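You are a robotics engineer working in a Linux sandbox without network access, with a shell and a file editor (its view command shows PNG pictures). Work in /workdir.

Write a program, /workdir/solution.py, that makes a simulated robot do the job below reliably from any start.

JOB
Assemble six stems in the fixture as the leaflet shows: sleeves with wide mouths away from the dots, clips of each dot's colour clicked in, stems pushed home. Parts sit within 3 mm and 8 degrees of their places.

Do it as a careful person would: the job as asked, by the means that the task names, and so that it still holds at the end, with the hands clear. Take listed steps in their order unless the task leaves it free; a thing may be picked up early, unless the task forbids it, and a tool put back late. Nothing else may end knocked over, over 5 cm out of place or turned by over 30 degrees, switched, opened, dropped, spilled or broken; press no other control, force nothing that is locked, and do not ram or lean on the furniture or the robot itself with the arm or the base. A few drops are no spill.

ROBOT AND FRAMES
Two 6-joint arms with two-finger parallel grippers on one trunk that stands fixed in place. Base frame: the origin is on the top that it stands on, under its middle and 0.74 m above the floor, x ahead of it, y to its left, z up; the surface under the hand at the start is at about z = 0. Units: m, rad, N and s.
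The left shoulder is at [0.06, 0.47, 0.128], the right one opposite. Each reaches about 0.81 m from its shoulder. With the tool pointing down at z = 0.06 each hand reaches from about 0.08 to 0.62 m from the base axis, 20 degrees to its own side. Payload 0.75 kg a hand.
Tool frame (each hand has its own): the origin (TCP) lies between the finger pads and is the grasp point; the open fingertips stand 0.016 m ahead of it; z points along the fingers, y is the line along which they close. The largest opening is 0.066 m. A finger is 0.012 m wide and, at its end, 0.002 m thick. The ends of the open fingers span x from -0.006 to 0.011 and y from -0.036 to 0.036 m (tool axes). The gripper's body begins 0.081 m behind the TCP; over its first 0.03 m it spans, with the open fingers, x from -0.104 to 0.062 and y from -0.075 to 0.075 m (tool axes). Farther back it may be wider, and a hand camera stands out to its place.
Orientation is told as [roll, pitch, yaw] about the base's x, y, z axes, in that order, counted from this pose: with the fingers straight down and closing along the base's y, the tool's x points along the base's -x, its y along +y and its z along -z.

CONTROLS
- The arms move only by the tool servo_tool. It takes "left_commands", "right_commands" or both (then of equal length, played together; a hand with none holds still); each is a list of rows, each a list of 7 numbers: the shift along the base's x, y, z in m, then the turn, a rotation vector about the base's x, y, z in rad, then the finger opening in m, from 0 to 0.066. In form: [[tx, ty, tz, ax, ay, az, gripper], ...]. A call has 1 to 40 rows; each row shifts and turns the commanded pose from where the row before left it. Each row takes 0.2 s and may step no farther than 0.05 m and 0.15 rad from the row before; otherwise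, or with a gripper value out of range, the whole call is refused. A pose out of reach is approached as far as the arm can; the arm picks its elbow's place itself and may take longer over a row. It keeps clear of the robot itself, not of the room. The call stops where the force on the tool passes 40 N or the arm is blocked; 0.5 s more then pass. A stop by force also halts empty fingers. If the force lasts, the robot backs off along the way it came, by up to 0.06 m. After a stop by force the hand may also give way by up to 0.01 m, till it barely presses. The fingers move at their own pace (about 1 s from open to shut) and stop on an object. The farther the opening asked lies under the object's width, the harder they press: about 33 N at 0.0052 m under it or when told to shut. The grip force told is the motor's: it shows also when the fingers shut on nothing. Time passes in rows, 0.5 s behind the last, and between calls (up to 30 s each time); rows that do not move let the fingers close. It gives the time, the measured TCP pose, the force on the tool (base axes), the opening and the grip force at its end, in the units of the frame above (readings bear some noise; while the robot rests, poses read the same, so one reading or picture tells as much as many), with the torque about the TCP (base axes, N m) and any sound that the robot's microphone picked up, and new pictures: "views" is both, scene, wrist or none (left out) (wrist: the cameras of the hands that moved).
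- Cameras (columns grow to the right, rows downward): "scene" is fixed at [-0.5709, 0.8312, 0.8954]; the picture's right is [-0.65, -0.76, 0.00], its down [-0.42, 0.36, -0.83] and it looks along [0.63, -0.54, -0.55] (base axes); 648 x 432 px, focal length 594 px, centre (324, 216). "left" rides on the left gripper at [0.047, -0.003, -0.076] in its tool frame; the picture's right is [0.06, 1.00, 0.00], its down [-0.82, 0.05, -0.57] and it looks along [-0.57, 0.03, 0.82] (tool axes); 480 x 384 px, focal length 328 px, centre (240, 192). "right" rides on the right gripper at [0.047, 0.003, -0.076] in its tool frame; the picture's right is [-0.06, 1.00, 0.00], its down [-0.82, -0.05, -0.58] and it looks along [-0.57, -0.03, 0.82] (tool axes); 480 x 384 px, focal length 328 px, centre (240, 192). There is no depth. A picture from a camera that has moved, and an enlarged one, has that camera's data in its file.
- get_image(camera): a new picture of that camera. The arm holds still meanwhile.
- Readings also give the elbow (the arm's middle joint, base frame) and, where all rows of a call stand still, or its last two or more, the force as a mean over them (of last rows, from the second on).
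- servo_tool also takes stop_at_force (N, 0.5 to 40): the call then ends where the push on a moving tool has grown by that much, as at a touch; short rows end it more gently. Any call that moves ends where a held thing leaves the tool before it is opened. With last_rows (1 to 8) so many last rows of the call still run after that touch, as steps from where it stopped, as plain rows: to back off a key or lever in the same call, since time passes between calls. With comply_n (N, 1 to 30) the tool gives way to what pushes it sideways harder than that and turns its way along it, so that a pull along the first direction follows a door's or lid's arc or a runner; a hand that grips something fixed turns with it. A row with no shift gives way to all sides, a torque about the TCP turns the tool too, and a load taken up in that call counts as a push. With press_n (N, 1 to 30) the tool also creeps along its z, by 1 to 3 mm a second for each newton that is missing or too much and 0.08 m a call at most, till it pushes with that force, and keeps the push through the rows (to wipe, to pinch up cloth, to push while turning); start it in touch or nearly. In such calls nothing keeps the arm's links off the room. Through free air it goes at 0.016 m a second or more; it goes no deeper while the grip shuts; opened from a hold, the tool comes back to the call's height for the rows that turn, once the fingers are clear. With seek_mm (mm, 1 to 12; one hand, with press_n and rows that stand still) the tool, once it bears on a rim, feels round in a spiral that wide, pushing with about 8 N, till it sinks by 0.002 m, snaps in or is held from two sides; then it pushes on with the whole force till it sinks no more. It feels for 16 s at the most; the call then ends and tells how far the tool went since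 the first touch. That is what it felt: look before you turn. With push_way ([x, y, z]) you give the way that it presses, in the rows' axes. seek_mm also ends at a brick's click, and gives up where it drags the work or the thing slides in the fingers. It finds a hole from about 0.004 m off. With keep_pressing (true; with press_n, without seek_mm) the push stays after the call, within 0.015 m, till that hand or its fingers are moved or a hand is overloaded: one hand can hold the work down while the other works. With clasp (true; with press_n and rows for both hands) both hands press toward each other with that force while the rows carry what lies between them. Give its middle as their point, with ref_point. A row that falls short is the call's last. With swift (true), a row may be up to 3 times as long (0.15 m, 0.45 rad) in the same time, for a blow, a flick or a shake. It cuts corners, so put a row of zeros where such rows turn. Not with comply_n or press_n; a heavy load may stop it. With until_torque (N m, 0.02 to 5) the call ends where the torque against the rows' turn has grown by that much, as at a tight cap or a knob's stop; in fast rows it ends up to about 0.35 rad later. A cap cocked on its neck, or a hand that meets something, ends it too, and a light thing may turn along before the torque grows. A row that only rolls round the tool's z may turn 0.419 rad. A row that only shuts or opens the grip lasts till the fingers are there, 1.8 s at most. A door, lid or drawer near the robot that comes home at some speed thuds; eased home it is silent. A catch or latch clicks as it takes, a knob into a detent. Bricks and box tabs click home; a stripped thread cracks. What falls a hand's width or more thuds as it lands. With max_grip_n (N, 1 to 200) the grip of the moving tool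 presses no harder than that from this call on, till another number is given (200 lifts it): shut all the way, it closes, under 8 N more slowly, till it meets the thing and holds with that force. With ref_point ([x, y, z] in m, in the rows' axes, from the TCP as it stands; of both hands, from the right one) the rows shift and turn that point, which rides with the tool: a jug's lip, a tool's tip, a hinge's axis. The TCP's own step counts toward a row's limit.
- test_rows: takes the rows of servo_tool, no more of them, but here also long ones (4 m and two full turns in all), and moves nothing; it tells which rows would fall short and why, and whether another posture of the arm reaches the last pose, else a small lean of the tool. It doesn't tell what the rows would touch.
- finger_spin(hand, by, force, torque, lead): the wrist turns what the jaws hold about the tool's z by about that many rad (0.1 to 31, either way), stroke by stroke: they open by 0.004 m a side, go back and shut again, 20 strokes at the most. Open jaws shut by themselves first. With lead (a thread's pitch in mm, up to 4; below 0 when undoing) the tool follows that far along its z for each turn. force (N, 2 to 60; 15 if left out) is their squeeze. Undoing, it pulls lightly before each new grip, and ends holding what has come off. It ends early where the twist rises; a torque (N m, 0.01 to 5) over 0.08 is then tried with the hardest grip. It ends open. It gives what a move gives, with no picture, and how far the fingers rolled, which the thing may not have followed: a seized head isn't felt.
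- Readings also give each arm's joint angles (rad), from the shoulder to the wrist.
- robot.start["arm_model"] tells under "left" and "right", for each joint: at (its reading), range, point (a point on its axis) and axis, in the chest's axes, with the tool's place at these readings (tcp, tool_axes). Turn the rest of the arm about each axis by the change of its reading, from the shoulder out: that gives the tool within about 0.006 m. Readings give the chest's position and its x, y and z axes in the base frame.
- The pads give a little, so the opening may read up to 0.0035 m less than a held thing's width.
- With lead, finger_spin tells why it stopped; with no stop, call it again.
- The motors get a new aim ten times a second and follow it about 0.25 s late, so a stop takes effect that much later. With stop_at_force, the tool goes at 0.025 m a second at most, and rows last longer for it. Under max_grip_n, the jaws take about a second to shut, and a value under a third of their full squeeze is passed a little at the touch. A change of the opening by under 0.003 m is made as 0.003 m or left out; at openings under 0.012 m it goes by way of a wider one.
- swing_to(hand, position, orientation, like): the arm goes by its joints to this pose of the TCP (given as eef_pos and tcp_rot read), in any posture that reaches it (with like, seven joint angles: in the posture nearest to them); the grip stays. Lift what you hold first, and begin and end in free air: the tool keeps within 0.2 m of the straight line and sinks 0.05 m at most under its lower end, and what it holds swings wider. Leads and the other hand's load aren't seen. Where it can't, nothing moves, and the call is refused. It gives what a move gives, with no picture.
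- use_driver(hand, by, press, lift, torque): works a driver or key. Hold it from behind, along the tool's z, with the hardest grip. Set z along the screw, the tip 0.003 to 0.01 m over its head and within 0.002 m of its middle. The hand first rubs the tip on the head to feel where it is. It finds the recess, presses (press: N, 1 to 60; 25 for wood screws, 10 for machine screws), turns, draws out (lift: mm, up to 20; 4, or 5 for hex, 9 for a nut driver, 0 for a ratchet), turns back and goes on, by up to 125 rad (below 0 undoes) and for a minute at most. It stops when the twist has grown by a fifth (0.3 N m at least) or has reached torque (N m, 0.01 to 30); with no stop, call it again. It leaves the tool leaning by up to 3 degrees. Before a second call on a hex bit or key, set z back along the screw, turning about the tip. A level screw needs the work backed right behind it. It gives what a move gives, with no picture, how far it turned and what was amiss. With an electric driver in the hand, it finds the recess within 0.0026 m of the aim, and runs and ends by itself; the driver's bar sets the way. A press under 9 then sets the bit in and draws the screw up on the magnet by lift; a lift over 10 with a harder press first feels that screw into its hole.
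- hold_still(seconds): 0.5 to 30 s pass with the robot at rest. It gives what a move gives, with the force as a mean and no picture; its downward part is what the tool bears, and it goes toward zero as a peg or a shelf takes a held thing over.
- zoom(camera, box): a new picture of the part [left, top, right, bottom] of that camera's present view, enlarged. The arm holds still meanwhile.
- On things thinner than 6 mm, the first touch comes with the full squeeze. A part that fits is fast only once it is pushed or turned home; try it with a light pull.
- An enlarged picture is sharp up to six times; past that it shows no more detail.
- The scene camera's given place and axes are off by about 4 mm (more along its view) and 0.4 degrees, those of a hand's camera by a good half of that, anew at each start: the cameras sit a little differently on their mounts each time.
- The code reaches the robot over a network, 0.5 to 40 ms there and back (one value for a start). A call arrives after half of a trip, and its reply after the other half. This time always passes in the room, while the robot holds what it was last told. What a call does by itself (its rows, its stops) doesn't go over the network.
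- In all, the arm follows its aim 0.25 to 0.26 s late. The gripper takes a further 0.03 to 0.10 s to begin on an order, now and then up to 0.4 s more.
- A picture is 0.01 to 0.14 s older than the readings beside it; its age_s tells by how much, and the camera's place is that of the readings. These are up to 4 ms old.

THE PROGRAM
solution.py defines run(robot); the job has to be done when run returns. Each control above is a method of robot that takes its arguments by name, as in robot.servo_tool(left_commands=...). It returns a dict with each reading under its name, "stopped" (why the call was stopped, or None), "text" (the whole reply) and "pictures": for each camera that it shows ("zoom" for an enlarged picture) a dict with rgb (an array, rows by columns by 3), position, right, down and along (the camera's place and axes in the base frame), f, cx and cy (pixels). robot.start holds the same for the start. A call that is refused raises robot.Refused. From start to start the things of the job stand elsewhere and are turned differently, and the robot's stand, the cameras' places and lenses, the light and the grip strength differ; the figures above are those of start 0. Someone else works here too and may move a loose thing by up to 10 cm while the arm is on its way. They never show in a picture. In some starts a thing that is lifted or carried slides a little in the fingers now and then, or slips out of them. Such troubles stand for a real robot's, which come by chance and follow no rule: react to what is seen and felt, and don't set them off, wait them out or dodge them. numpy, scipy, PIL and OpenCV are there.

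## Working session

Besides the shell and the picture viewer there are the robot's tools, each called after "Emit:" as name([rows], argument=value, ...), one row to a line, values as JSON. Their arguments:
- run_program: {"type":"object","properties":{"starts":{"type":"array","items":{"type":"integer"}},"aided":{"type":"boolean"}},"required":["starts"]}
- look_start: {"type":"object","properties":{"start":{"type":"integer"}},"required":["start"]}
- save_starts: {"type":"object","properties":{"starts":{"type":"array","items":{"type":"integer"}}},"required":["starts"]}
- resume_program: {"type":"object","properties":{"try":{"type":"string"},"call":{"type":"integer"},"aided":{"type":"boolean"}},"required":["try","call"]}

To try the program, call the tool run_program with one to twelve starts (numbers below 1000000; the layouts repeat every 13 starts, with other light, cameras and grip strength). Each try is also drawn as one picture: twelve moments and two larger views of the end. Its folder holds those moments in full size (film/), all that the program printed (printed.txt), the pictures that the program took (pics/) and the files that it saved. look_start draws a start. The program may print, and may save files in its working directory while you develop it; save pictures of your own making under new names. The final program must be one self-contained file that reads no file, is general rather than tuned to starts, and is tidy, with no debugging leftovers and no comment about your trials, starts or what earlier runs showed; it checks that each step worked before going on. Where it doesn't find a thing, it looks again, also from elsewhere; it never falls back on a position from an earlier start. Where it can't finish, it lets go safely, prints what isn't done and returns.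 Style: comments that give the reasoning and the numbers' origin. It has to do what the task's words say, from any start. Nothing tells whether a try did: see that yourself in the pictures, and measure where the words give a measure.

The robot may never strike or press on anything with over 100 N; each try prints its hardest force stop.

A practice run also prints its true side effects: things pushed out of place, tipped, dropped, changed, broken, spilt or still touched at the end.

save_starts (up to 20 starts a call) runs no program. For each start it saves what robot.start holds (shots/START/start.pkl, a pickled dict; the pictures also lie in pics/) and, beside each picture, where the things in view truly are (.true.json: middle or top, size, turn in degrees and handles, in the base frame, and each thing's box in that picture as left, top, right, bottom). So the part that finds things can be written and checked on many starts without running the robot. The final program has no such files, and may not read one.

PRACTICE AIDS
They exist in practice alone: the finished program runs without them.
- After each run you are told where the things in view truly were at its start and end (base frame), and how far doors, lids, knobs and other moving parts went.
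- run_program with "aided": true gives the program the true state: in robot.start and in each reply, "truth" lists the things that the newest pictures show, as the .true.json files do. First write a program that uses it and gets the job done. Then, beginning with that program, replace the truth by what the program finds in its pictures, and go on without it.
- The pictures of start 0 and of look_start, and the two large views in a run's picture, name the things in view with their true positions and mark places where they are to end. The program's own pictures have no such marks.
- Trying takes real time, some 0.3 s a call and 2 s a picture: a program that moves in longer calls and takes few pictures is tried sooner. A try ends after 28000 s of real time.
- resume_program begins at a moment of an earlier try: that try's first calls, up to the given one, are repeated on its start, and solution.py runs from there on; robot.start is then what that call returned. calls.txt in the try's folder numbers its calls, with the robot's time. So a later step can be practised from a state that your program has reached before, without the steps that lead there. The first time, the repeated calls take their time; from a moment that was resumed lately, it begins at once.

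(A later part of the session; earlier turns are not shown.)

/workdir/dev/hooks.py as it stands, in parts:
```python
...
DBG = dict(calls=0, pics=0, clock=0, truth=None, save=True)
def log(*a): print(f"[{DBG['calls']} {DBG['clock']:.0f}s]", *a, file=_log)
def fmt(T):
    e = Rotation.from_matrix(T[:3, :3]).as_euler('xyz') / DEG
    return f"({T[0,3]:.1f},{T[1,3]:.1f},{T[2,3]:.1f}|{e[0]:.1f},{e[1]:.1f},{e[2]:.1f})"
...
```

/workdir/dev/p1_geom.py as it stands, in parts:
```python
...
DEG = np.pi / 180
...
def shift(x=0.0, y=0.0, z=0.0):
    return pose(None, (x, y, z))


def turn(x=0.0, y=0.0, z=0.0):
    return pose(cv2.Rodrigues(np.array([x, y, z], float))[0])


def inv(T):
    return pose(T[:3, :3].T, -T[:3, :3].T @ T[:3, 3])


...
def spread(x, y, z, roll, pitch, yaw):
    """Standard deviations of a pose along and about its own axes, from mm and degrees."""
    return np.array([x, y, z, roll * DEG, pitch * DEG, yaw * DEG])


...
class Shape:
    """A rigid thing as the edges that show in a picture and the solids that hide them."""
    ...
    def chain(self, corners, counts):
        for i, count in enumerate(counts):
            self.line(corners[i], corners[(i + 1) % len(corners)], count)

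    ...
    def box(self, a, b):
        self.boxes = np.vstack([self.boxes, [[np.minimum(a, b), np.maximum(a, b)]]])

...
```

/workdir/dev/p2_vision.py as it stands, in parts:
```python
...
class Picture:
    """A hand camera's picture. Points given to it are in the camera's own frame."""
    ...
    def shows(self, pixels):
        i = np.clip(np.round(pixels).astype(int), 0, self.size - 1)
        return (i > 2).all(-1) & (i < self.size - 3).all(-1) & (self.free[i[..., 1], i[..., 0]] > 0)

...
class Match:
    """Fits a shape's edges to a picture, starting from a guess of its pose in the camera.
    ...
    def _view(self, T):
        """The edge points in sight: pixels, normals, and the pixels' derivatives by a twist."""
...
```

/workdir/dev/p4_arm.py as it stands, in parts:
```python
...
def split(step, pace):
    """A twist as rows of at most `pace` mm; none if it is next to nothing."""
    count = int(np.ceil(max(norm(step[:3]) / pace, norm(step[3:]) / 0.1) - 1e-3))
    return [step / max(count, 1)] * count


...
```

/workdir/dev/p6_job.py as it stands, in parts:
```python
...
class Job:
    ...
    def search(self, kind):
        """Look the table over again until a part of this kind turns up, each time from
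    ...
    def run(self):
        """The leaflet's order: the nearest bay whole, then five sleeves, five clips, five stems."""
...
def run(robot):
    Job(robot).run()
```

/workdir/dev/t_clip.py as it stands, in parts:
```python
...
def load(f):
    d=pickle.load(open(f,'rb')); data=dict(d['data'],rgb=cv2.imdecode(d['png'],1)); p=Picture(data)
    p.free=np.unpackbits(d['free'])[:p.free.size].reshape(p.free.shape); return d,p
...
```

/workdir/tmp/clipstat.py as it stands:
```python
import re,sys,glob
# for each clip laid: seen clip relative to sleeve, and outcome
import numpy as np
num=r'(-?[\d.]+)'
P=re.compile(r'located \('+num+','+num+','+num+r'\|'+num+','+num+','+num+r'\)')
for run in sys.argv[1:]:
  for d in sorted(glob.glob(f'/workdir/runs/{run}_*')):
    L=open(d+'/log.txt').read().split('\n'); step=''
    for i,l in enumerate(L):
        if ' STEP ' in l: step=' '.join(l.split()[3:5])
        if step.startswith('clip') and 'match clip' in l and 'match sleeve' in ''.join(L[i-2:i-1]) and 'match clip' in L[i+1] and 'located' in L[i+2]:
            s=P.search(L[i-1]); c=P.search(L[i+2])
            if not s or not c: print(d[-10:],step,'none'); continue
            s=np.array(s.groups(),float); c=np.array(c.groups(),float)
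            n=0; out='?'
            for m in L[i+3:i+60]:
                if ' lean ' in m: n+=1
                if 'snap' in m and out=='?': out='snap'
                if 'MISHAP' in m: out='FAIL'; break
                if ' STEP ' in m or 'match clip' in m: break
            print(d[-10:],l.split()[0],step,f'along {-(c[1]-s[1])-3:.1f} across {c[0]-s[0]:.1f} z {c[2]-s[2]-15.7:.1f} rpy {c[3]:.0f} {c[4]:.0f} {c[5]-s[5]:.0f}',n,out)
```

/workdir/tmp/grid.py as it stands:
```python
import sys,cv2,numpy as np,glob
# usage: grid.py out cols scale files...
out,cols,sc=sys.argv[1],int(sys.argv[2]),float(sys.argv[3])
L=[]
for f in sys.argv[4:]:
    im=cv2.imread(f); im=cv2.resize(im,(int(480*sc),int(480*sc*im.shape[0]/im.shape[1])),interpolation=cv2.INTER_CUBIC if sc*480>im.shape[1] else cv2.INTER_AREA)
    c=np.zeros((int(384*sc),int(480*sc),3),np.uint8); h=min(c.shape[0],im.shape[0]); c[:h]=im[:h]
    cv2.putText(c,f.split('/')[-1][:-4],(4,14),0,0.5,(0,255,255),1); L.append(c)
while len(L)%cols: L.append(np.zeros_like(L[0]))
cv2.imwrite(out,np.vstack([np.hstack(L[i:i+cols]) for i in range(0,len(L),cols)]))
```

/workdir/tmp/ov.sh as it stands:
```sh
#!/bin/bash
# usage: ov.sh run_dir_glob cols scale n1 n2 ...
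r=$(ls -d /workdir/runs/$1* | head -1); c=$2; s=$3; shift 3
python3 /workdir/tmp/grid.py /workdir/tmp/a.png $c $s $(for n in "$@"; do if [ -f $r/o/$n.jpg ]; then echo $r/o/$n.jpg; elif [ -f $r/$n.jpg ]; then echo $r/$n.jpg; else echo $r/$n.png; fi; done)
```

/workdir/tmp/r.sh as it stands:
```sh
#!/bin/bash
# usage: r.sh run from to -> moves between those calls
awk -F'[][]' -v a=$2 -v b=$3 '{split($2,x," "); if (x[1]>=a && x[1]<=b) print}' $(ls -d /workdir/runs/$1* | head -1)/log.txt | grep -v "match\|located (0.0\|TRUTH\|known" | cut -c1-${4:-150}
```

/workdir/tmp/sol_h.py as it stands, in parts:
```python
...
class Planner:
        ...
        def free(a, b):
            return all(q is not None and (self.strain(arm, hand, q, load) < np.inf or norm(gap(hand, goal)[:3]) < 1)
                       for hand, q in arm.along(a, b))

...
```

```bash
cd /workdir; tmp/r.sh 043_start115 140 150 150 | grep "go (\|lean" | head -5; tmp/r.sh 043_start115 153 275 150 | grep -v "go (" | grep "located\|held\|snap\|MISH\|CHOSE\|F \[[^]]* [1-3][0-9]\.[0-9]\]\|g0  -> .*w[0-9]\.\|STEP" | cut -c1-140 | grep -v "w0.0 $"; tmp/ov.sh 043_start115 4 0.3 138 152 180 195 220 233 
```

```text
[140 312s]   go (-119.0,0.3,67.6|-1.4,-1.7,89.7) off [1.  0.1 1.9]
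[141 313s]   go (-119.0,0.3,66.6|-1.1,-1.6,89.7) off [ 0.9 -0.4 -0. ]
[142 314s]   go (-119.0,0.3,61.6|-1.2,-1.7,89.7) off [-1.3  0.9  1.1]
[143 314s]   lean [-0. -0. -4.] (-120.3,1.1,62.6|-0.9,-2.1,89.5)
[144 315s]   lean [-0. -0. -4.] (-120.3,1.1,62.5|-0.9,-2.1,89.5)
[154 323s]  CHOSE ('red clip', '(-120.0,-3.4,58.8|-0.8,2.0,-91.6)', 'right', 0.0, '(-2.0,0.0,-0.0|0.0,-23.0,180.0)', 'square')
[156 325s]   located (-119.7,-4.9,58.9|3.8,-4.2,-93.2) score 0.78 hand (-120.3,-14.0,93.0|0.3,-23.2,88.2)
[158 334s]   located (-119.4,-5.2,58.9|4.0,-4.7,-93.8) score 0.78 hand (-119.5,-15.4,85.3|-0.2,-23.0,87.0)
[167 342s]   located (-120.1,-0.3,42.9|0.4,-0.8,-90.0) score 0.77 hand (-116.9,25.1,90.0|-1.2,-27.4,90.3)
[170 345s]   held (-2.3,0.0,0.7|0.0,-27.9,180.0) -> (-2.5,0.3,0.2|-0.5,-24.5,-178.3)
[170 345s]   located (-120.1,-0.5,42.9|-0.1,-0.7,-90.1) score 0.71 hand (-120.2,-1.3,67.6|-0.3,-27.0,90.3)
[180 354s]   located (-120.0,-0.4,42.9|0.3,-0.7,-90.1) score 0.72 hand (-119.9,-2.8,75.0|0.1,-24.9,88.7)
[180 354s]   located (-118.9,-1.0,58.8|1.1,0.2,-98.5) score 0.76 hand (-120.0,-2.8,74.9|0.1,-24.9,88.7)
[195 367s]   located (-120.2,-0.7,42.9|0.8,-0.7,-90.1) score 0.71 hand (-119.5,4.4,87.3|0.5,-24.7,89.3)
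[195 367s]   located (-119.2,-1.4,58.7|0.3,-1.8,-98.2) score 0.79 hand (-119.6,4.3,87.2|0.5,-24.7,89.3)
[195 367s] MISHAP the clip has not clicked in
[197 368s]  CHOSE ('red clip', '(-119.2,-1.4,58.7|0.3,-1.8,-98.2)', 'left', 0.0, '(1.4,0.0,-0.6|0.0,-16.0,0.0)', 'square')
[200 377s]   located (-119.5,1.4,58.5|-5.0,14.1,-100.5) score 0.77 hand (-118.0,6.4,86.5|-1.2,-15.8,-97.6)
[202 386s]   located (-119.5,1.8,58.6|-2.8,14.4,-99.5) score 0.75 hand (-117.9,7.2,86.8|-0.1,-15.8,-101.0)
[210 394s]   located (-119.6,-0.2,42.8|0.1,-0.5,-89.9) score 0.70 hand (-114.0,-17.5,92.1|1.6,-30.8,-90.6)
[213 397s]   held (-3.2,-0.0,0.6|-0.0,30.6,0.0) -> (-1.9,0.1,1.8|-0.4,30.2,1.6)
[213 397s]   located (-119.8,-0.1,42.8|-0.5,-0.2,-90.1) score 0.70 hand (-118.5,-5.5,67.3|-0.4,-31.2,-89.6)
[220 402s]   located (-119.8,-0.2,42.8|-0.3,-0.0,-90.0) score 0.67 hand (-123.5,-3.2,73.4|-0.7,-32.2,-91.4)
[220 402s]   located (-120.6,-3.1,58.6|3.6,5.6,-93.2) score 0.69 hand (-123.4,-3.2,73.4|-0.7,-32.2,-91.4)
[233 414s]   located (-119.6,-0.3,42.9|0.0,0.1,-90.0) score 0.69 hand (-119.9,-8.5,87.3|-1.0,-32.1,-91.1)
[233 414s]   located (-120.1,-3.1,58.6|8.5,-5.8,-95.5) score 0.78 hand (-119.9,-8.6,87.2|-1.0,-32.1,-91.1)
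[233 414s] MISHAP the clip has not clicked in
[235 415s]  CHOSE ('red clip', '(-120.1,-3.1,58.6|8.5,-5.8,-95.5)', 'left', 0.4, '(0.7,0.0,-1.3|0.0,-8.0,0.0)', 'square')
[237 418s]   located (-120.1,-5.0,58.5|6.2,-16.0,-98.4) score 0.80 hand (-116.9,0.9,87.9|0.1,-8.0,-95.1)
[239 427s]   located (-120.2,-5.2,58.5|5.0,-17.7,-98.4) score 0.82 hand (-119.4,-1.9,87.8|-0.2,-7.8,-98.4)
[247 435s]   located (-120.0,-0.6,43.0|1.1,-0.0,-89.8) score 0.73 hand (-113.7,36.9,89.1|0.2,10.2,-90.1)
[250 437s]   held (-0.2,-0.0,3.3|0.0,-10.2,-0.0) -> (0.1,-0.2,2.9|-0.1,-11.6,-0.1)
[250 437s]   located (-120.0,-0.8,42.9|1.6,-0.2,-90.0) score 0.74 hand (-119.7,-4.2,62.3|1.5,10.1,-89.3)
[255 442s]   l 3 [ -0.8   3.4 -12.6] g0  -> [197.   -7.   71.1] F [1.3, -3.6, 12.5] w10.0 
[259 445s]   located (-119.8,-0.6,42.9|1.5,-0.2,-90.1) score 0.76 hand (-112.7,-8.1,70.1|2.2,9.4,-89.4)
[259 445s]   located (-119.4,-3.0,58.6|3.9,-8.1,-90.5) score 0.73 hand (-112.8,-8.1,70.1|2.2,9.4,-89.4)
[267 453s]   l 1 [-0.6  0.9 -5.4] g0  -> [195.8  -0.1  75.3] F [1.2, -0.4, 15.6] w0.0 {'heard': 'snap'}
[268 454s] STEP stem 0 real 1136s
[268 454s]  CHOSE ('stem', '(-193.9,105.1,5.5|0.0,0.0,-108.8)', 'left', 0.0, '(-48.3,0.0,-3.0|0.0,-12.0,0.0)', 'square')
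[270 457s]   located (-193.5,108.1,5.5|0.0,0.0,-108.9) score 0.90 hand (-173.2,164.4,102.4|-0.3,-12.8,-108.5)
[272 458s]   located (-193.1,109.1,5.5|-0.0,0.1,-108.8) score 0.77 hand (-173.8,159.7,28.7|-0.3,-11.9,-108.6)
```

View /workdir/tmp/a.png

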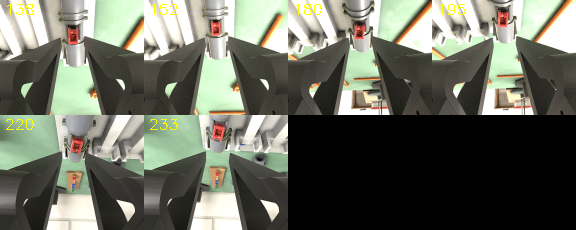

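```bash
cd /workdir; cat tmp/crop.py | head -30; python3 tmp/crop.py 043_start115 clip 16 138 152 156 158 180 195 200 220 233 237 259
```

```text
import sys,pickle,cv2,numpy as np,glob
# usage: crop.py run name halfmm n1 n2 ... -> tmp/a.png ; raw crops round the last match of that name
run=glob.glob('/workdir/runs/'+sys.argv[1]+'*')[0]; name=sys.argv[2]; half=float(sys.argv[3]); L=[]
for n in sys.argv[4:]:
    d=pickle.load(open(f'{run}/o/{n}.pkl','rb')); im=cv2.imdecode(d['png'],1)[...,::-1]
    m=max([m for m in d['ms'] if m['name']==name],key=lambda m:m['score']); p=m['pose'][:3,3]; f=d['data']['f']
    c=p[:2]/p[2]*f+[d['data']['cx']-.5,d['data']['cy']-.5]; h=half/p[2]*f; s=150/h
    M=np.array([[s,0,150-s*c[0]],[0,s,150-s*c[1]]]); t=cv2.warpAffine(cv2.convertScaleAbs(im,alpha=1.3),M,(300,300),flags=cv2.INTER_CUBIC)
    cv2.putText(t,n,(4,14),0,0.5,(0,255,255),1); L.append(t)
cols=min(4,len(L))
while len(L)%cols: L.append(np.zeros_like(L[0]))
cv2.imwrite('/workdir/tmp/a.png',np.vstack([np.hstack(L[i:i+cols]) for i in range(0,len(L),cols)]))
```

View /workdir/tmp/a.png

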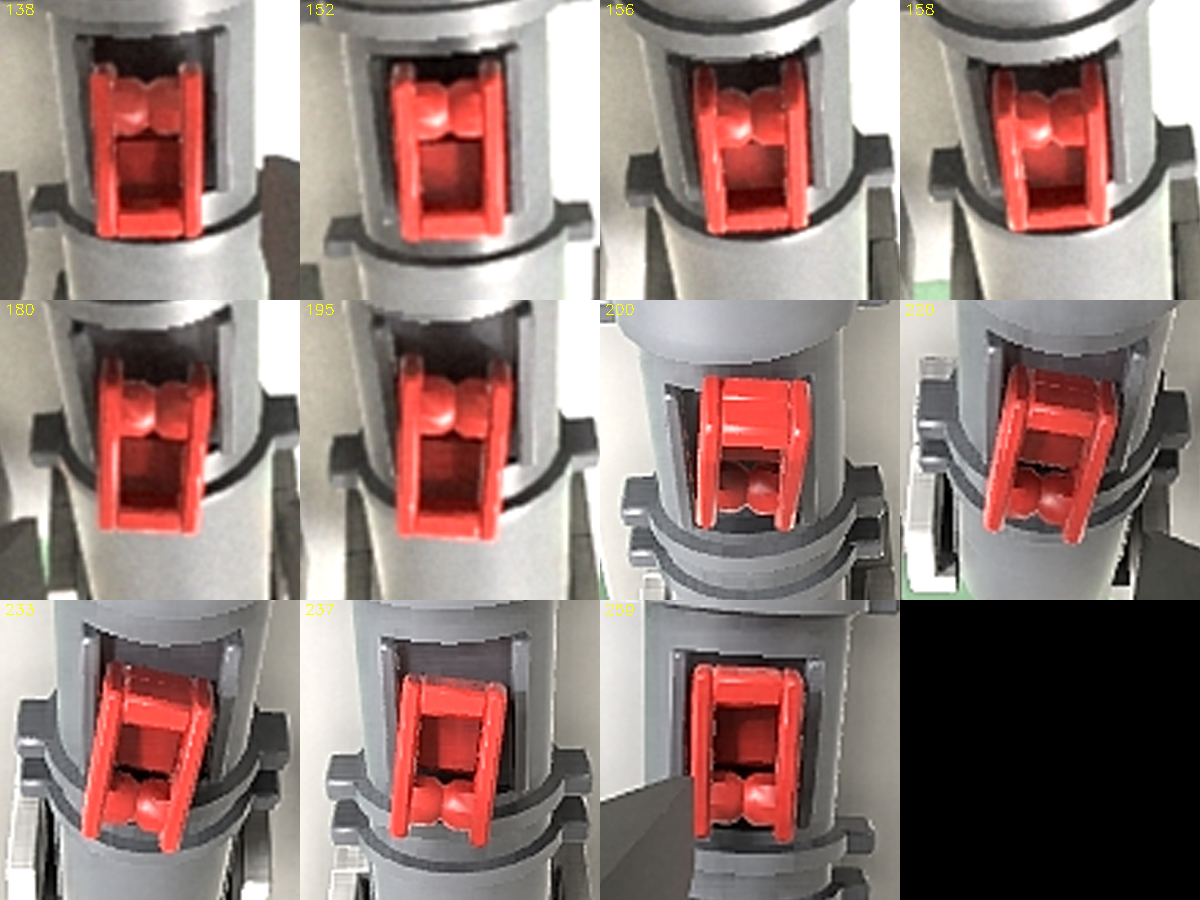

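```bash
cd /workdir; cat > tmp/cliptruth.py <<'E'
import re,sys,glob,pickle,subprocess
import numpy as np
out=subprocess.run(['python3','tmp/clipstat.py',*sys.argv[1:]],capture_output=True,text=True).stdout
for l in out.strip().split('\n'):
    w=l.split()
    if 'along' not in w: continue
    d=[x for r in sys.argv[1:] for x in glob.glob(f'runs/{r}_*') if x.endswith(w[0])][0]; n=int(w[1][1:])
    p=pickle.load(open(f'{d}/o/{n}.pkl','rb')); T=p['truth'] or []
    a=p['arm']; hx=(np.linalg.inv(a['base'])@a['hand'])[0,3]
    c=[t for t in T if 'clip' in t['name'] and t['centre'][2]>.04 and abs(t['centre'][0]*1000-hx)<22]
    s=[t for t in T if 'sleeve' in t['name'] and t['centre'][2]>.03 and abs(t['centre'][0]*1000-hx)<22]
    H=a['hand']; pitch=np.degrees(np.arcsin(H[2,0]))
    if c and s:
        c,s=c[0],s[0]; print(l,a['side'][0],f'p{pitch:.0f}','| true along',round((s['centre'][1]-c['centre'][1])*1000-3),'across',round((c['centre'][0]-s['centre'][0])*1000),'z',round(c['centre'][2]*1000),'yaw',c['yaw']-s['yaw'],'tilt',c['tilt'])
    else: print(l,'| none',len(T))
E
python3 tmp/cliptruth.py 043 | cut -c3-140 | head -90
```

```text
start113 [136 clip 0 along 0.8 across 0.0 z 0.1 rpy -2 0 -1 4 snap | none 16
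start113 [417 clip 1 along 0.7 across 0.3 z 0.3 rpy 7 -2 -2 3 snap r p1 | true along -1 across 0 z 56 yaw -2.0 tilt 0
start113 [445 clip 2 along 0.4 across 0.7 z 0.3 rpy 5 -4 1 3 snap r p23 | true along 0 across 0 z 56 yaw 1.0 tilt 0
start113 [476 clip 3 along -1.6 across 0.5 z 0.1 rpy 2 -3 -0 3 snap r p9 | true along 0 across 0 z 56 yaw -2.0 tilt 0
start113 [506 clip 4 along 1.8 across -0.8 z -0.1 rpy -1 2 -2 3 snap | none 16
start113 [538 clip 5 along 0.5 across 0.1 z 0.4 rpy 1 -1 0 3 snap r p30 | true along 0 across 0 z 56 yaw -2.0 tilt 0
start114 [117 clip 0 along 0.7 across 0.1 z 0.2 rpy -2 1 -0 4 snap r p8 | true along 0 across 1 z 56 yaw 0.0 tilt 0
start114 [355 clip 1 along 0.9 across 0.0 z 0.1 rpy 4 -0 -2 3 snap r p7 | true along 0 across 0 z 56 yaw -2.0 tilt 0
start114 [407 clip 2 along -1.3 across 0.6 z 0.1 rpy 2 3 0 3 snap | none 16
start114 [459 clip 3 along -0.5 across 0.4 z 0.1 rpy 3 -4 0 3 snap r p14 | true along 0 across 0 z 56 yaw 0.0 tilt 0
start114 [516 clip 4 along -0.8 across 0.7 z 0.1 rpy 3 1 -2 3 snap r p21 | true along 0 across 1 z 56 yaw -2.0 tilt 0
start114 [570 clip 5 along -0.6 across 0.0 z 0.0 rpy 2 3 1 4 snap r p24 | true along 0 across -1 z 56 yaw 1.0 tilt 0
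start115 [138 clip 0 along -1.2 across 0.4 z 0.3 rpy -2 -7 -2 7 ? r p-2 | true along -1 across 1 z 58 yaw -2.0 tilt 10
start115 [152 clip 0 along 0.5 across -0.2 z 0.1 rpy -1 2 -2 0 FAIL r p-2 | true along -1 across 0 z 56 yaw -2.0 tilt 0
start115 [180 clip 0 along -2.4 across 1.1 z 0.2 rpy 1 0 -8 7 ? r p-25 | true along -3 across 1 z 57 yaw -9.0 tilt 16
start115 [195 clip 0 along -2.3 across 1.0 z 0.1 rpy 0 -2 -8 0 FAIL r p-25 | true along -3 across 2 z 57 yaw -9.0 tilt 16
start115 [220 clip 0 along -0.1 across -0.8 z 0.1 rpy 4 6 -3 7 ? | none 16
start115 [233 clip 0 along -0.2 across -0.5 z 0.0 rpy 8 -6 -6 0 FAIL | none 16
start115 [259 clip 0 along -0.6 across 0.4 z 0.0 rpy 4 -8 -0 3 snap l p9 | true along 1 across 0 z 56 yaw 0.0 tilt 0
start115 [467 clip 1 along 0.2 across 0.1 z -0.1 rpy -1 -0 1 5 snap r p16 | true along 0 across 0 z 56 yaw 1.0 tilt 0
start115 [521 clip 2 along 0.8 across 0.2 z 0.1 rpy -2 2 -0 3 snap | none 16
start115 [555 clip 3 along 1.9 across 0.3 z -0.1 rpy -2 -3 -2 6 snap r p-30 | true along 0 across 1 z 56 yaw 1.0 tilt 0
start115 [606 clip 4 along -1.5 across 0.3 z 0.1 rpy -2 -2 -2 3 snap r p9 | true along 0 across 0 z 56 yaw -2.0 tilt 0
start115 [636 clip 5 along -0.4 across 0.3 z -0.0 rpy -2 -1 1 3 snap r p16 | true along 0 across 0 z 56 yaw 1.0 tilt 0
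start116 [133 clip 0 along -0.9 across -0.2 z 0.1 rpy 6 1 -0 4 snap r p20 | true along 0 across 0 z 56 yaw -2.0 tilt 0
start116 [379 clip 1 along -1.3 across 0.6 z -0.1 rpy -0 -0 0 6 snap r p-5 | true along 0 across 0 z 56 yaw -1.0 tilt 0
start116 [425 clip 2 along 0.6 across 0.0 z 0.0 rpy 2 6 -4 3 snap r p29 | true along 0 across 0 z 56 yaw -3.0 tilt 0
start116 [456 clip 3 along -1.4 across 0.7 z 0.1 rpy 2 1 0 4 snap r p10 | true along 0 across 0 z 56 yaw 0.0 tilt 0
start116 [508 clip 4 along 2.1 across 0.3 z 0.0 rpy 13 0 0 0 FAIL | none 16
start116 [551 clip 4 along 0.7 across 0.3 z 0.3 rpy -5 -1 -0 3 snap | none 16
start116 [585 clip 5 along -0.6 across -0.3 z -0.1 rpy -0 3 -1 3 snap | none 16
start117 [120 clip 0 along 1.1 across 0.3 z 0.1 rpy 5 -1 -1 3 snap r p1 | true along 0 across 0 z 56 yaw -1.0 tilt 0
start117 [350 clip 1 along 0.9 across 0.0 z 0.1 rpy -1 1 -0 3 snap r p1 | true along 0 across 0 z 56 yaw 0.0 tilt 0
start117 [380 clip 2 along 0.2 across -0.3 z -0.1 rpy 3 -1 -2 5 snap r p25 | true along 0 across 0 z 56 yaw -2.0 tilt 0
start117 [426 clip 3 along 1.1 across -0.2 z 0.2 rpy -1 5 -1 3 snap r p-10 | true along 0 across 0 z 56 yaw -1.0 tilt 0
start117 [457 clip 4 along -0.7 across 0.5 z -0.0 rpy 3 1 -0 3 snap | none 16
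start117 [492 clip 5 along 0.1 across 0.5 z -0.2 rpy 4 3 0 3 snap | none 16
start118 [123 clip 0 along 0.8 across -0.2 z 0.0 rpy -1 1 -0 3 snap r p1 | true along 0 across 0 z 56 yaw 0.0 tilt 0
start118 [347 clip 1 along 0.9 across 0.0 z 0.1 rpy 6 -3 1 4 snap r p1 | true along 0 across 0 z 56 yaw 2.0 tilt 0
start118 [378 clip 2 along -0.7 across 0.3 z 0.1 rpy 2 3 -1 4 snap r p19 | true along -1 across 0 z 56 yaw 0.0 tilt 0
start118 [408 clip 3 along -1.1 across 0.5 z -0.0 rpy 3 2 -2 3 snap r p10 | true along 0 across 0 z 56 yaw -3.0 tilt 0
start118 [437 clip 4 along -0.4 across 0.5 z 0.3 rpy -4 3 -4 3 snap | none 16
start118 [467 clip 5 along 0.3 across 0.3 z -0.1 rpy 1 2 -1 3 snap | none 16
start119 [113 clip 0 along 0.9 across -0.3 z 0.1 rpy -2 -1 -2 4 snap r p1 | true along 0 across 0 z 56 yaw -3.0 tilt 0
start119 [370 clip 1 along -1.2 across 0.2 z 0.3 rpy 0 -0 -0 4 snap r p8 | true along -1 across 0 z 58 yaw -1.0 tilt 10
start119 [403 clip 2 along -0.3 across 0.2 z 0.1 rpy 2 -2 1 3 snap r p16 | true along 1 across 0 z 56 yaw 0.0 tilt 0
start119 [437 clip 3 along 0.5 across -0.3 z -0.0 rpy -1 3 0 4 snap r p0 | true along 0 across 0 z 56 yaw 2.0 tilt 0
start119 [491 clip 4 along -1.0 across 0.5 z 0.0 rpy 2 5 3 3 snap | none 16
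start119 [526 clip 5 along 2.0 across -0.2 z 0.1 rpy -1 3 -1 4 snap | none 16
start120 [110 clip 0 along -1.4 across 0.1 z 0.1 rpy 3 -3 1 3 snap r p9 | true along 0 across -1 z 56 yaw -1.0 tilt 0
start120 [370 clip 1 along 0.7 across 0.1 z 0.2 rpy 0 -2 -0 3 snap r p9 | true along 0 across 0 z 56 yaw 0.0 tilt 0
start120 [419 clip 2 along -0.8 across 0.5 z 0.1 rpy 1 -0 0 3 snap | none 16
start120 [470 clip 3 along -0.9 across 0.3 z 0.0 rpy 1 0 0 4 snap r p18 | true along 0 across 0 z 56 yaw 0.0 tilt 0
start120 [533 clip 4 along 1.4 across -0.5 z -0.1 rpy -0 3 1 3 snap r p-23 | true along -1 across 0 z 56 yaw 0.0 tilt 0
start120 [586 clip 5 along 0.1 across -0.1 z -0.3 rpy 4 2 0 4 snap | none 16
start121 [107 clip 0 along 1.1 across 0.1 z 0.1 rpy 5 -1 -0 4 snap | none 16
start121 [385 clip 1 along 0.0 across -0.1 z 0.2 rpy 1 10 2 6 snap r p19 | true along 0 across -1 z 56 yaw 2.0 tilt 0
start121 [438 clip 2 along 0.2 across 0.0 z -0.0 rpy -1 2 -0 5 snap | none 16
start121 [471 clip 3 along 1.2 across -0.1 z 0.2 rpy 0 -0 -2 3 snap r p-2 | true along 0 across 1 z 56 yaw -1.0 tilt 0
start121 [519 clip 4 along 0.1 across 0.0 z 0.2 rpy 2 -3 -4 3 snap r p27 | true along 0 across 0 z 56 yaw -2.0 tilt 0
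start121 [549 clip 5 along -1.0 across 0.4 z -0.1 rpy -2 -1 -0 3 snap r p18 | true along 0 across 1 z 56 yaw 0.0 tilt 0
start122 [113 clip 0 along 0.9 across 0.3 z 0.1 rpy 4 1 -1 4 snap r p1 | true along 0 across 0 z 56 yaw -1.0 tilt 0
start122 [344 clip 1 along 0.9 across -0.3 z 0.2 rpy 2 -5 0 3 snap r p9 | true along 0 across 1 z 56 yaw 1.0 tilt 0
start122 [396 clip 2 along 0.5 across -0.2 z 0.1 rpy 1 -4 4 7 snap | none 16
start122 [434 clip 3 along 1.3 across -0.2 z 0.1 rpy 4 -5 -1 4 snap r p-1 | true along 0 across 0 z 56 yaw 0.0 tilt 0
start122 [483 clip 4 along 1.8 across -0.8 z -0.4 rpy -14 -1 1 0 FAIL r p-31 | true along 1 across -1 z 56 yaw -2.0 tilt 0
start122 [508 clip 4 along 0.8 across 0.4 z 0.2 rpy 2 -2 -0 3 snap l p16 | true along 0 across 0 z 56 yaw -2.0 tilt 0
start122 [543 clip 5 along 1.4 across -0.2 z -0.1 rpy -1 -5 -1 3 snap | none 16
start123 [196 clip 0 along 1.2 across 0.3 z 0.1 rpy 4 -2 0 4 snap r p-3 | true along 0 across 1 z 56 yaw 0.0 tilt 0
start123 [420 clip 1 along 0.5 across -0.3 z -0.1 rpy -1 3 0 3 snap r p9 | true along 0 across 0 z 56 yaw 0.0 tilt 0
start123 [453 clip 2 along 1.1 across -0.1 z -0.0 rpy 3 -2 -1 3 snap | none 16
start123 [482 clip 3 along -1.1 across 0.1 z -0.1 rpy 3 3 0 3 snap r p3 | true along 0 across 0 z 56 yaw 0.0 tilt 0
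start123 [512 clip 4 along 1.3 across 0.3 z 0.0 rpy 4 3 -1 7 snap r p-23 | true along -1 across 0 z 56 yaw -2.0 tilt 0
start123 [546 clip 5 along -0.6 across 0.4 z 0.1 rpy 2 4 -3 5 snap | none 16
start125 [113 clip 0 along 0.8 across 0.2 z 0.0 rpy 4 -2 1 4 snap | none 16
start125 [404 clip 1 along 0.5 across -0.4 z 0.1 rpy -2 2 1 3 snap r p10 | true along 0 across 0 z 56 yaw 0.0 tilt 0
start125 [440 clip 2 along -0.4 across 0.2 z -0.0 rpy 4 -1 -1 4 snap r p19 | true along 0 across 1 z 56 yaw -1.0 tilt 0
start125 [471 clip 3 along 0.9 across 0.5 z 0.1 rpy 3 -1 0 6 snap r p1 | true along 0 across 1 z 56 yaw -1.0 tilt 0
```

```bash
cd /workdir; cat > tmp/touchz.py <<'E'
import re,sys,glob,numpy as np
num=r'(-?[\d.]+)'; P=re.compile(r'\('+','.join([num]*3)+r'\|'+','.join([num]*3)+r'\)')
for d in sorted(glob.glob('runs/043_*')):
    L=open(d+'/log.txt').read().split('\n'); F=[]; S=[]; D=[]; H=[]
    for i,l in enumerate(L):
        if ' felt ' in l:
            v=np.array(P.search(l).groups(),float)
            if v[2]<9 and abs(v[3])<4: F.append(v[2]-5*abs(np.sin(np.radians(v[4]))))
        if "'snap'" in l:
            pre=[m for m in L[i-3:i] if ' lean ' in m]; post=[m for m in L[i:i+2] if ' lean ' in m]
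            if pre and post:
                a=np.array(P.search(pre[-1]).groups(),float); b=np.array(P.search(post[0]).groups(),float)
                S.append(a[2]-5*abs(np.sin(np.radians(a[4])))); D.append(a[2]-b[2]); H.append(abs(a[4]))
    print(d[-8:],'table',np.round(F,1),'clip top',np.round(S,1),'drop',np.round(D,1),'pitch',np.round(H))
E
python3 tmp/touchz.py
```

```text
start113 table [1.6 2.6 3.1 2.4 2.2 1.5] clip top [58.9 59.6 59.8 59.6 60.5 59.4] drop [1.  1.2 1.2 1.  1.4 0.9] pitch [ 0.  2. 23.  9. 23. 30.]
start114 table [ 0.1  0.3 -0.   2.1  0.1  0.2] clip top [59.3 59.5 59.5 59.6 59.4 59.3] drop [1.  0.9 1.1 1.2 1.  1. ] pitch [ 8.  8.  2. 15. 21. 24.]
start115 table [-0.7 -0.   1.3  1.4  1.4  1.   0. ] clip top [60.1 60.5 59.5 59.1 59.9 59.3] drop [1.1 1.  0.8 0.6 1.2 0.9] pitch [10. 16.  1. 30. 10. 16.]
start116 table [0.1 2.3 1.  1.3 0.9 0.6] clip top [60.3 60.2 60.7 60.9 60.8 60. ] drop [1.  0.7 0.4 1.2 1.1 1.1] pitch [21.  5. 29. 10. 28. 23.]
start117 table [-1.1  0.5  0.2  1.  -0.3 -0.4] clip top [59.3 59.1 59.  58.9 59.3 59.4] drop [1.1 1.2 0.8 1.1 1.  1.1] pitch [ 0.  1. 25. 10. 22. 30.]
start118 table [-1.8 -0.   2.1  1.8  1.8  1. ] clip top [59.6 59.3 58.8 59.5 59.1 59.1] drop [0.9 1.1 1.  1.3 1.  1.2] pitch [ 1.  1. 19. 10. 19. 27.]
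start119 table [3.2 0.3 1.3 2.1 1.9 1.5 2. ] clip top [59.  58.6 59.2 59.4 59.9 58.9] drop [0.9 0.4 0.8 0.9 1.3 1. ] pitch [ 0.  8. 16.  0. 11. 17.]
start120 table [0.1 1.4 1.4 1.5 1.5 0.9] clip top [59.4 59.6 59.8 59.1 59.2 59.9] drop [0.9 1.2 1.3 0.7 0.9 1.2] pitch [ 9.  9. 20. 18. 24. 29.]
start121 table [-0.1  0.6  0.6  0.9  1.   0.9  1.1] clip top [58.8 58.6 58.9 57.9 57.9 57.2] drop [1.3 0.9 1.  1.1 1.2 1.1] pitch [ 1. 19. 10.  2. 27. 18.]
start122 table [1.  1.6 1.9 2.1 2.4 1.3] clip top [59.3 59.5 59.4 59.2 59.7 59.7] drop [1.1 1.2 1.  0.5 0.9 0.8] pitch [ 1.  9. 10.  1. 17. 19.]
start123 table [-0.3 -0.5 -0.6 -0.6 -0.7 -1.   0.4] clip top [59.1 59.1 59.3 59.4 58.4] drop [0.9 1.1 1.4 0.8 1. ] pitch [ 3.  9. 15.  3. 18.]
start125 table [0.7] clip top [58.2 59.3 58.6 58. ] drop [0.4 1.1 0.7 0.7] pitch [ 0. 10. 19.  1.]
```

```bash
cd /workdir; cp -r dev dev_043; cp solution.py tmp/sol_h.py; cat tmp/off.py; ls runs/043_start125/pics | head -8; ls runs/043_start125/o | grep pkl | sort -n | head -40 | tr '\n' ' '
```

```text
import sys,pickle,os; os.chdir('/workdir/tmp'); sys.path.insert(0,'/workdir/tmp')
from sol_h import *
class Fake:
    class Refused(Exception): pass
def job_at(run,ck):
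    import glob; r=glob.glob(f'/workdir/runs/{run}*')[0]; f=Fake(); f.start=pickle.load(open(r+'/start.pkl','rb')); return load_job(f,f'{r}/ck/{ck}.pkl')
Fake.test_rows=lambda s,**k: dict(text='every row is in reach')
000_left.json
000_left.png
000_right.json
000_right.png
000_scene.json
000_scene.png
003_right.json
003_right.png
3.pkl 4.pkl 6.pkl 8.pkl 10.pkl 12.pkl 14.pkl 16.pkl 18.pkl 19.pkl 20.pkl 21.pkl 22.pkl 23.pkl 24.pkl 26.pkl 28.pkl 30.pkl 31.pkl 32.pkl 33.pkl 34.pkl 35.pkl 36.pkl 39.pkl 40.pkl 41.pkl 42.pkl 44.pkl 45.pkl 46.pkl 49.pkl 51.pkl 53.pkl 55.pkl 57.pkl 59.pkl 61.pkl 63.pkl 67.pkl 
```

```bash
cd /workdir; cat > tmp/rack.py <<'E'
from off import *
import glob
def rack_shape(w=3.7,l=115,h=8.0):
    shape = Shape("wood")
    for (x, y, z0, z1) in ((115, 25, 0, h), (l, w, h, 16)):
        shape.box((-x, -y, z0), (x, y, z1))
        shape.chain([(-x, -y, z1), (x, -y, z1), (x, y, z1), (-x, y, z1)], [30, int(y/2)+1] * 2)
    return shape
def load(run,n):
    r=glob.glob(f'/workdir/runs/{run}*')[0]; d=pickle.load(open(f'{r}/o/{n}.pkl','rb'))
    p=Picture(dict(d['data'],rgb=cv2.imdecode(d['png'],1))); p.free=np.unpackbits(d['free'])[:p.free.size].reshape(p.free.shape); return p,d
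if __name__=='__main__':
    DBG['save']=False
    T=[]
    for n in (483,495,506,520):
        p,d=load('043_start125',n); a=d['arm']; cam=a['hand']@a['mount']
        g=shift(221-313.3,-291,0)@turn(z=(-82 if n>490 else -87)*DEG) if n>490 else shift(212-313.3,-293,0)@turn(z=-87*DEG)
        for w,l in ((3,115),(3.5,115),(4,115),(4.5,115),(3.5,112),(3.5,110)):
            m=Match(p,rack_shape(w,l),inv(cam)@g,np.diag(spread(5,5,1,.3,.3,1.5)**2)); print(n,w,l,round(m.score,2),m.seen,fmt(cam@m.pose))
        m=Match(p,rack_shape(3.5,115),inv(cam)@g,np.diag(spread(5,5,1,.3,.3,1.5)**2)); px=m._view(m.pose)[0]; im=cv2.convertScaleAbs(p.rgb,alpha=1.3)
        for u in px[p.shows(px)].round().astype(int): im[u[1]-1:u[1]+1,u[0]-1:u[0]+1]=(0,0,255)
        T.append(im[:300,60:420,::-1])
    cv2.imwrite('/workdir/tmp/a.png',cv2.resize(np.hstack(T[:3]),None,fx=1.3,fy=1.3))
E
cd tmp; python3 rack.py
```

```text
483 3 115 0.76 37 (-102.4,-294.7,-1.3|-0.2,0.1,-87.0)
483 3.5 115 0.78 36 (-102.3,-294.2,0.3|0.3,-0.1,-86.9)
483 4 115 0.77 37 (-102.5,-294.4,-0.6|0.4,-0.0,-86.9)
483 4.5 115 0.8 37 (-102.1,-294.5,-0.9|-0.3,0.1,-87.2)
483 3.5 112 0.84 36 (-102.2,-294.2,0.3|0.3,-0.0,-87.0)
483 3.5 110 0.82 36 (-102.3,-294.2,0.4|0.1,-0.0,-86.9)
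495 3 115 0.61 64 (-94.0,-293.4,-1.5|0.1,0.2,-82.1)
495 3.5 115 0.86 64 (-93.7,-293.9,-4.5|-0.2,0.5,-82.1)
495 4 115 0.88 64 (-93.9,-293.4,-1.7|-0.1,0.2,-82.1)
495 4.5 115 0.87 62 (-94.2,-292.8,1.5|-0.0,-0.1,-82.1)
495 3.5 112 0.88 66 (-93.6,-294.0,-4.8|-0.1,0.5,-82.1)
495 3.5 110 0.9 66 (-93.7,-293.9,-4.7|-0.2,0.4,-82.1)
506 3 115 0.6 35 (-92.9,-291.8,1.3|0.4,-0.2,-82.7)
506 3.5 115 0.74 35 (-90.9,-295.2,-1.8|-0.0,0.3,-83.2)
506 4 115 0.75 35 (-91.4,-294.4,-0.7|0.3,0.1,-82.9)
506 4.5 115 0.71 34 (-91.8,-292.7,1.1|0.3,-0.2,-82.9)
506 3.5 112 0.76 34 (-91.0,-295.2,-1.8|-0.0,0.3,-83.2)
506 3.5 110 0.79 33 (-90.7,-295.2,-1.6|-0.1,0.4,-83.3)
520 3 115 0.67 41 (-92.7,-295.4,-2.8|-0.3,0.5,-82.6)
520 3.5 115 0.8 40 (-93.1,-294.9,-2.2|0.4,0.3,-82.4)
520 4 115 0.79 41 (-93.2,-293.7,-0.1|0.5,-0.0,-82.3)
520 4.5 115 0.77 40 (-92.8,-293.6,0.2|-0.3,0.0,-82.5)
520 3.5 112 0.79 40 (-93.1,-295.0,-2.3|0.4,0.3,-82.5)
520 3.5 110 0.83 40 (-93.0,-295.1,-2.3|0.4,0.4,-82.5)
```

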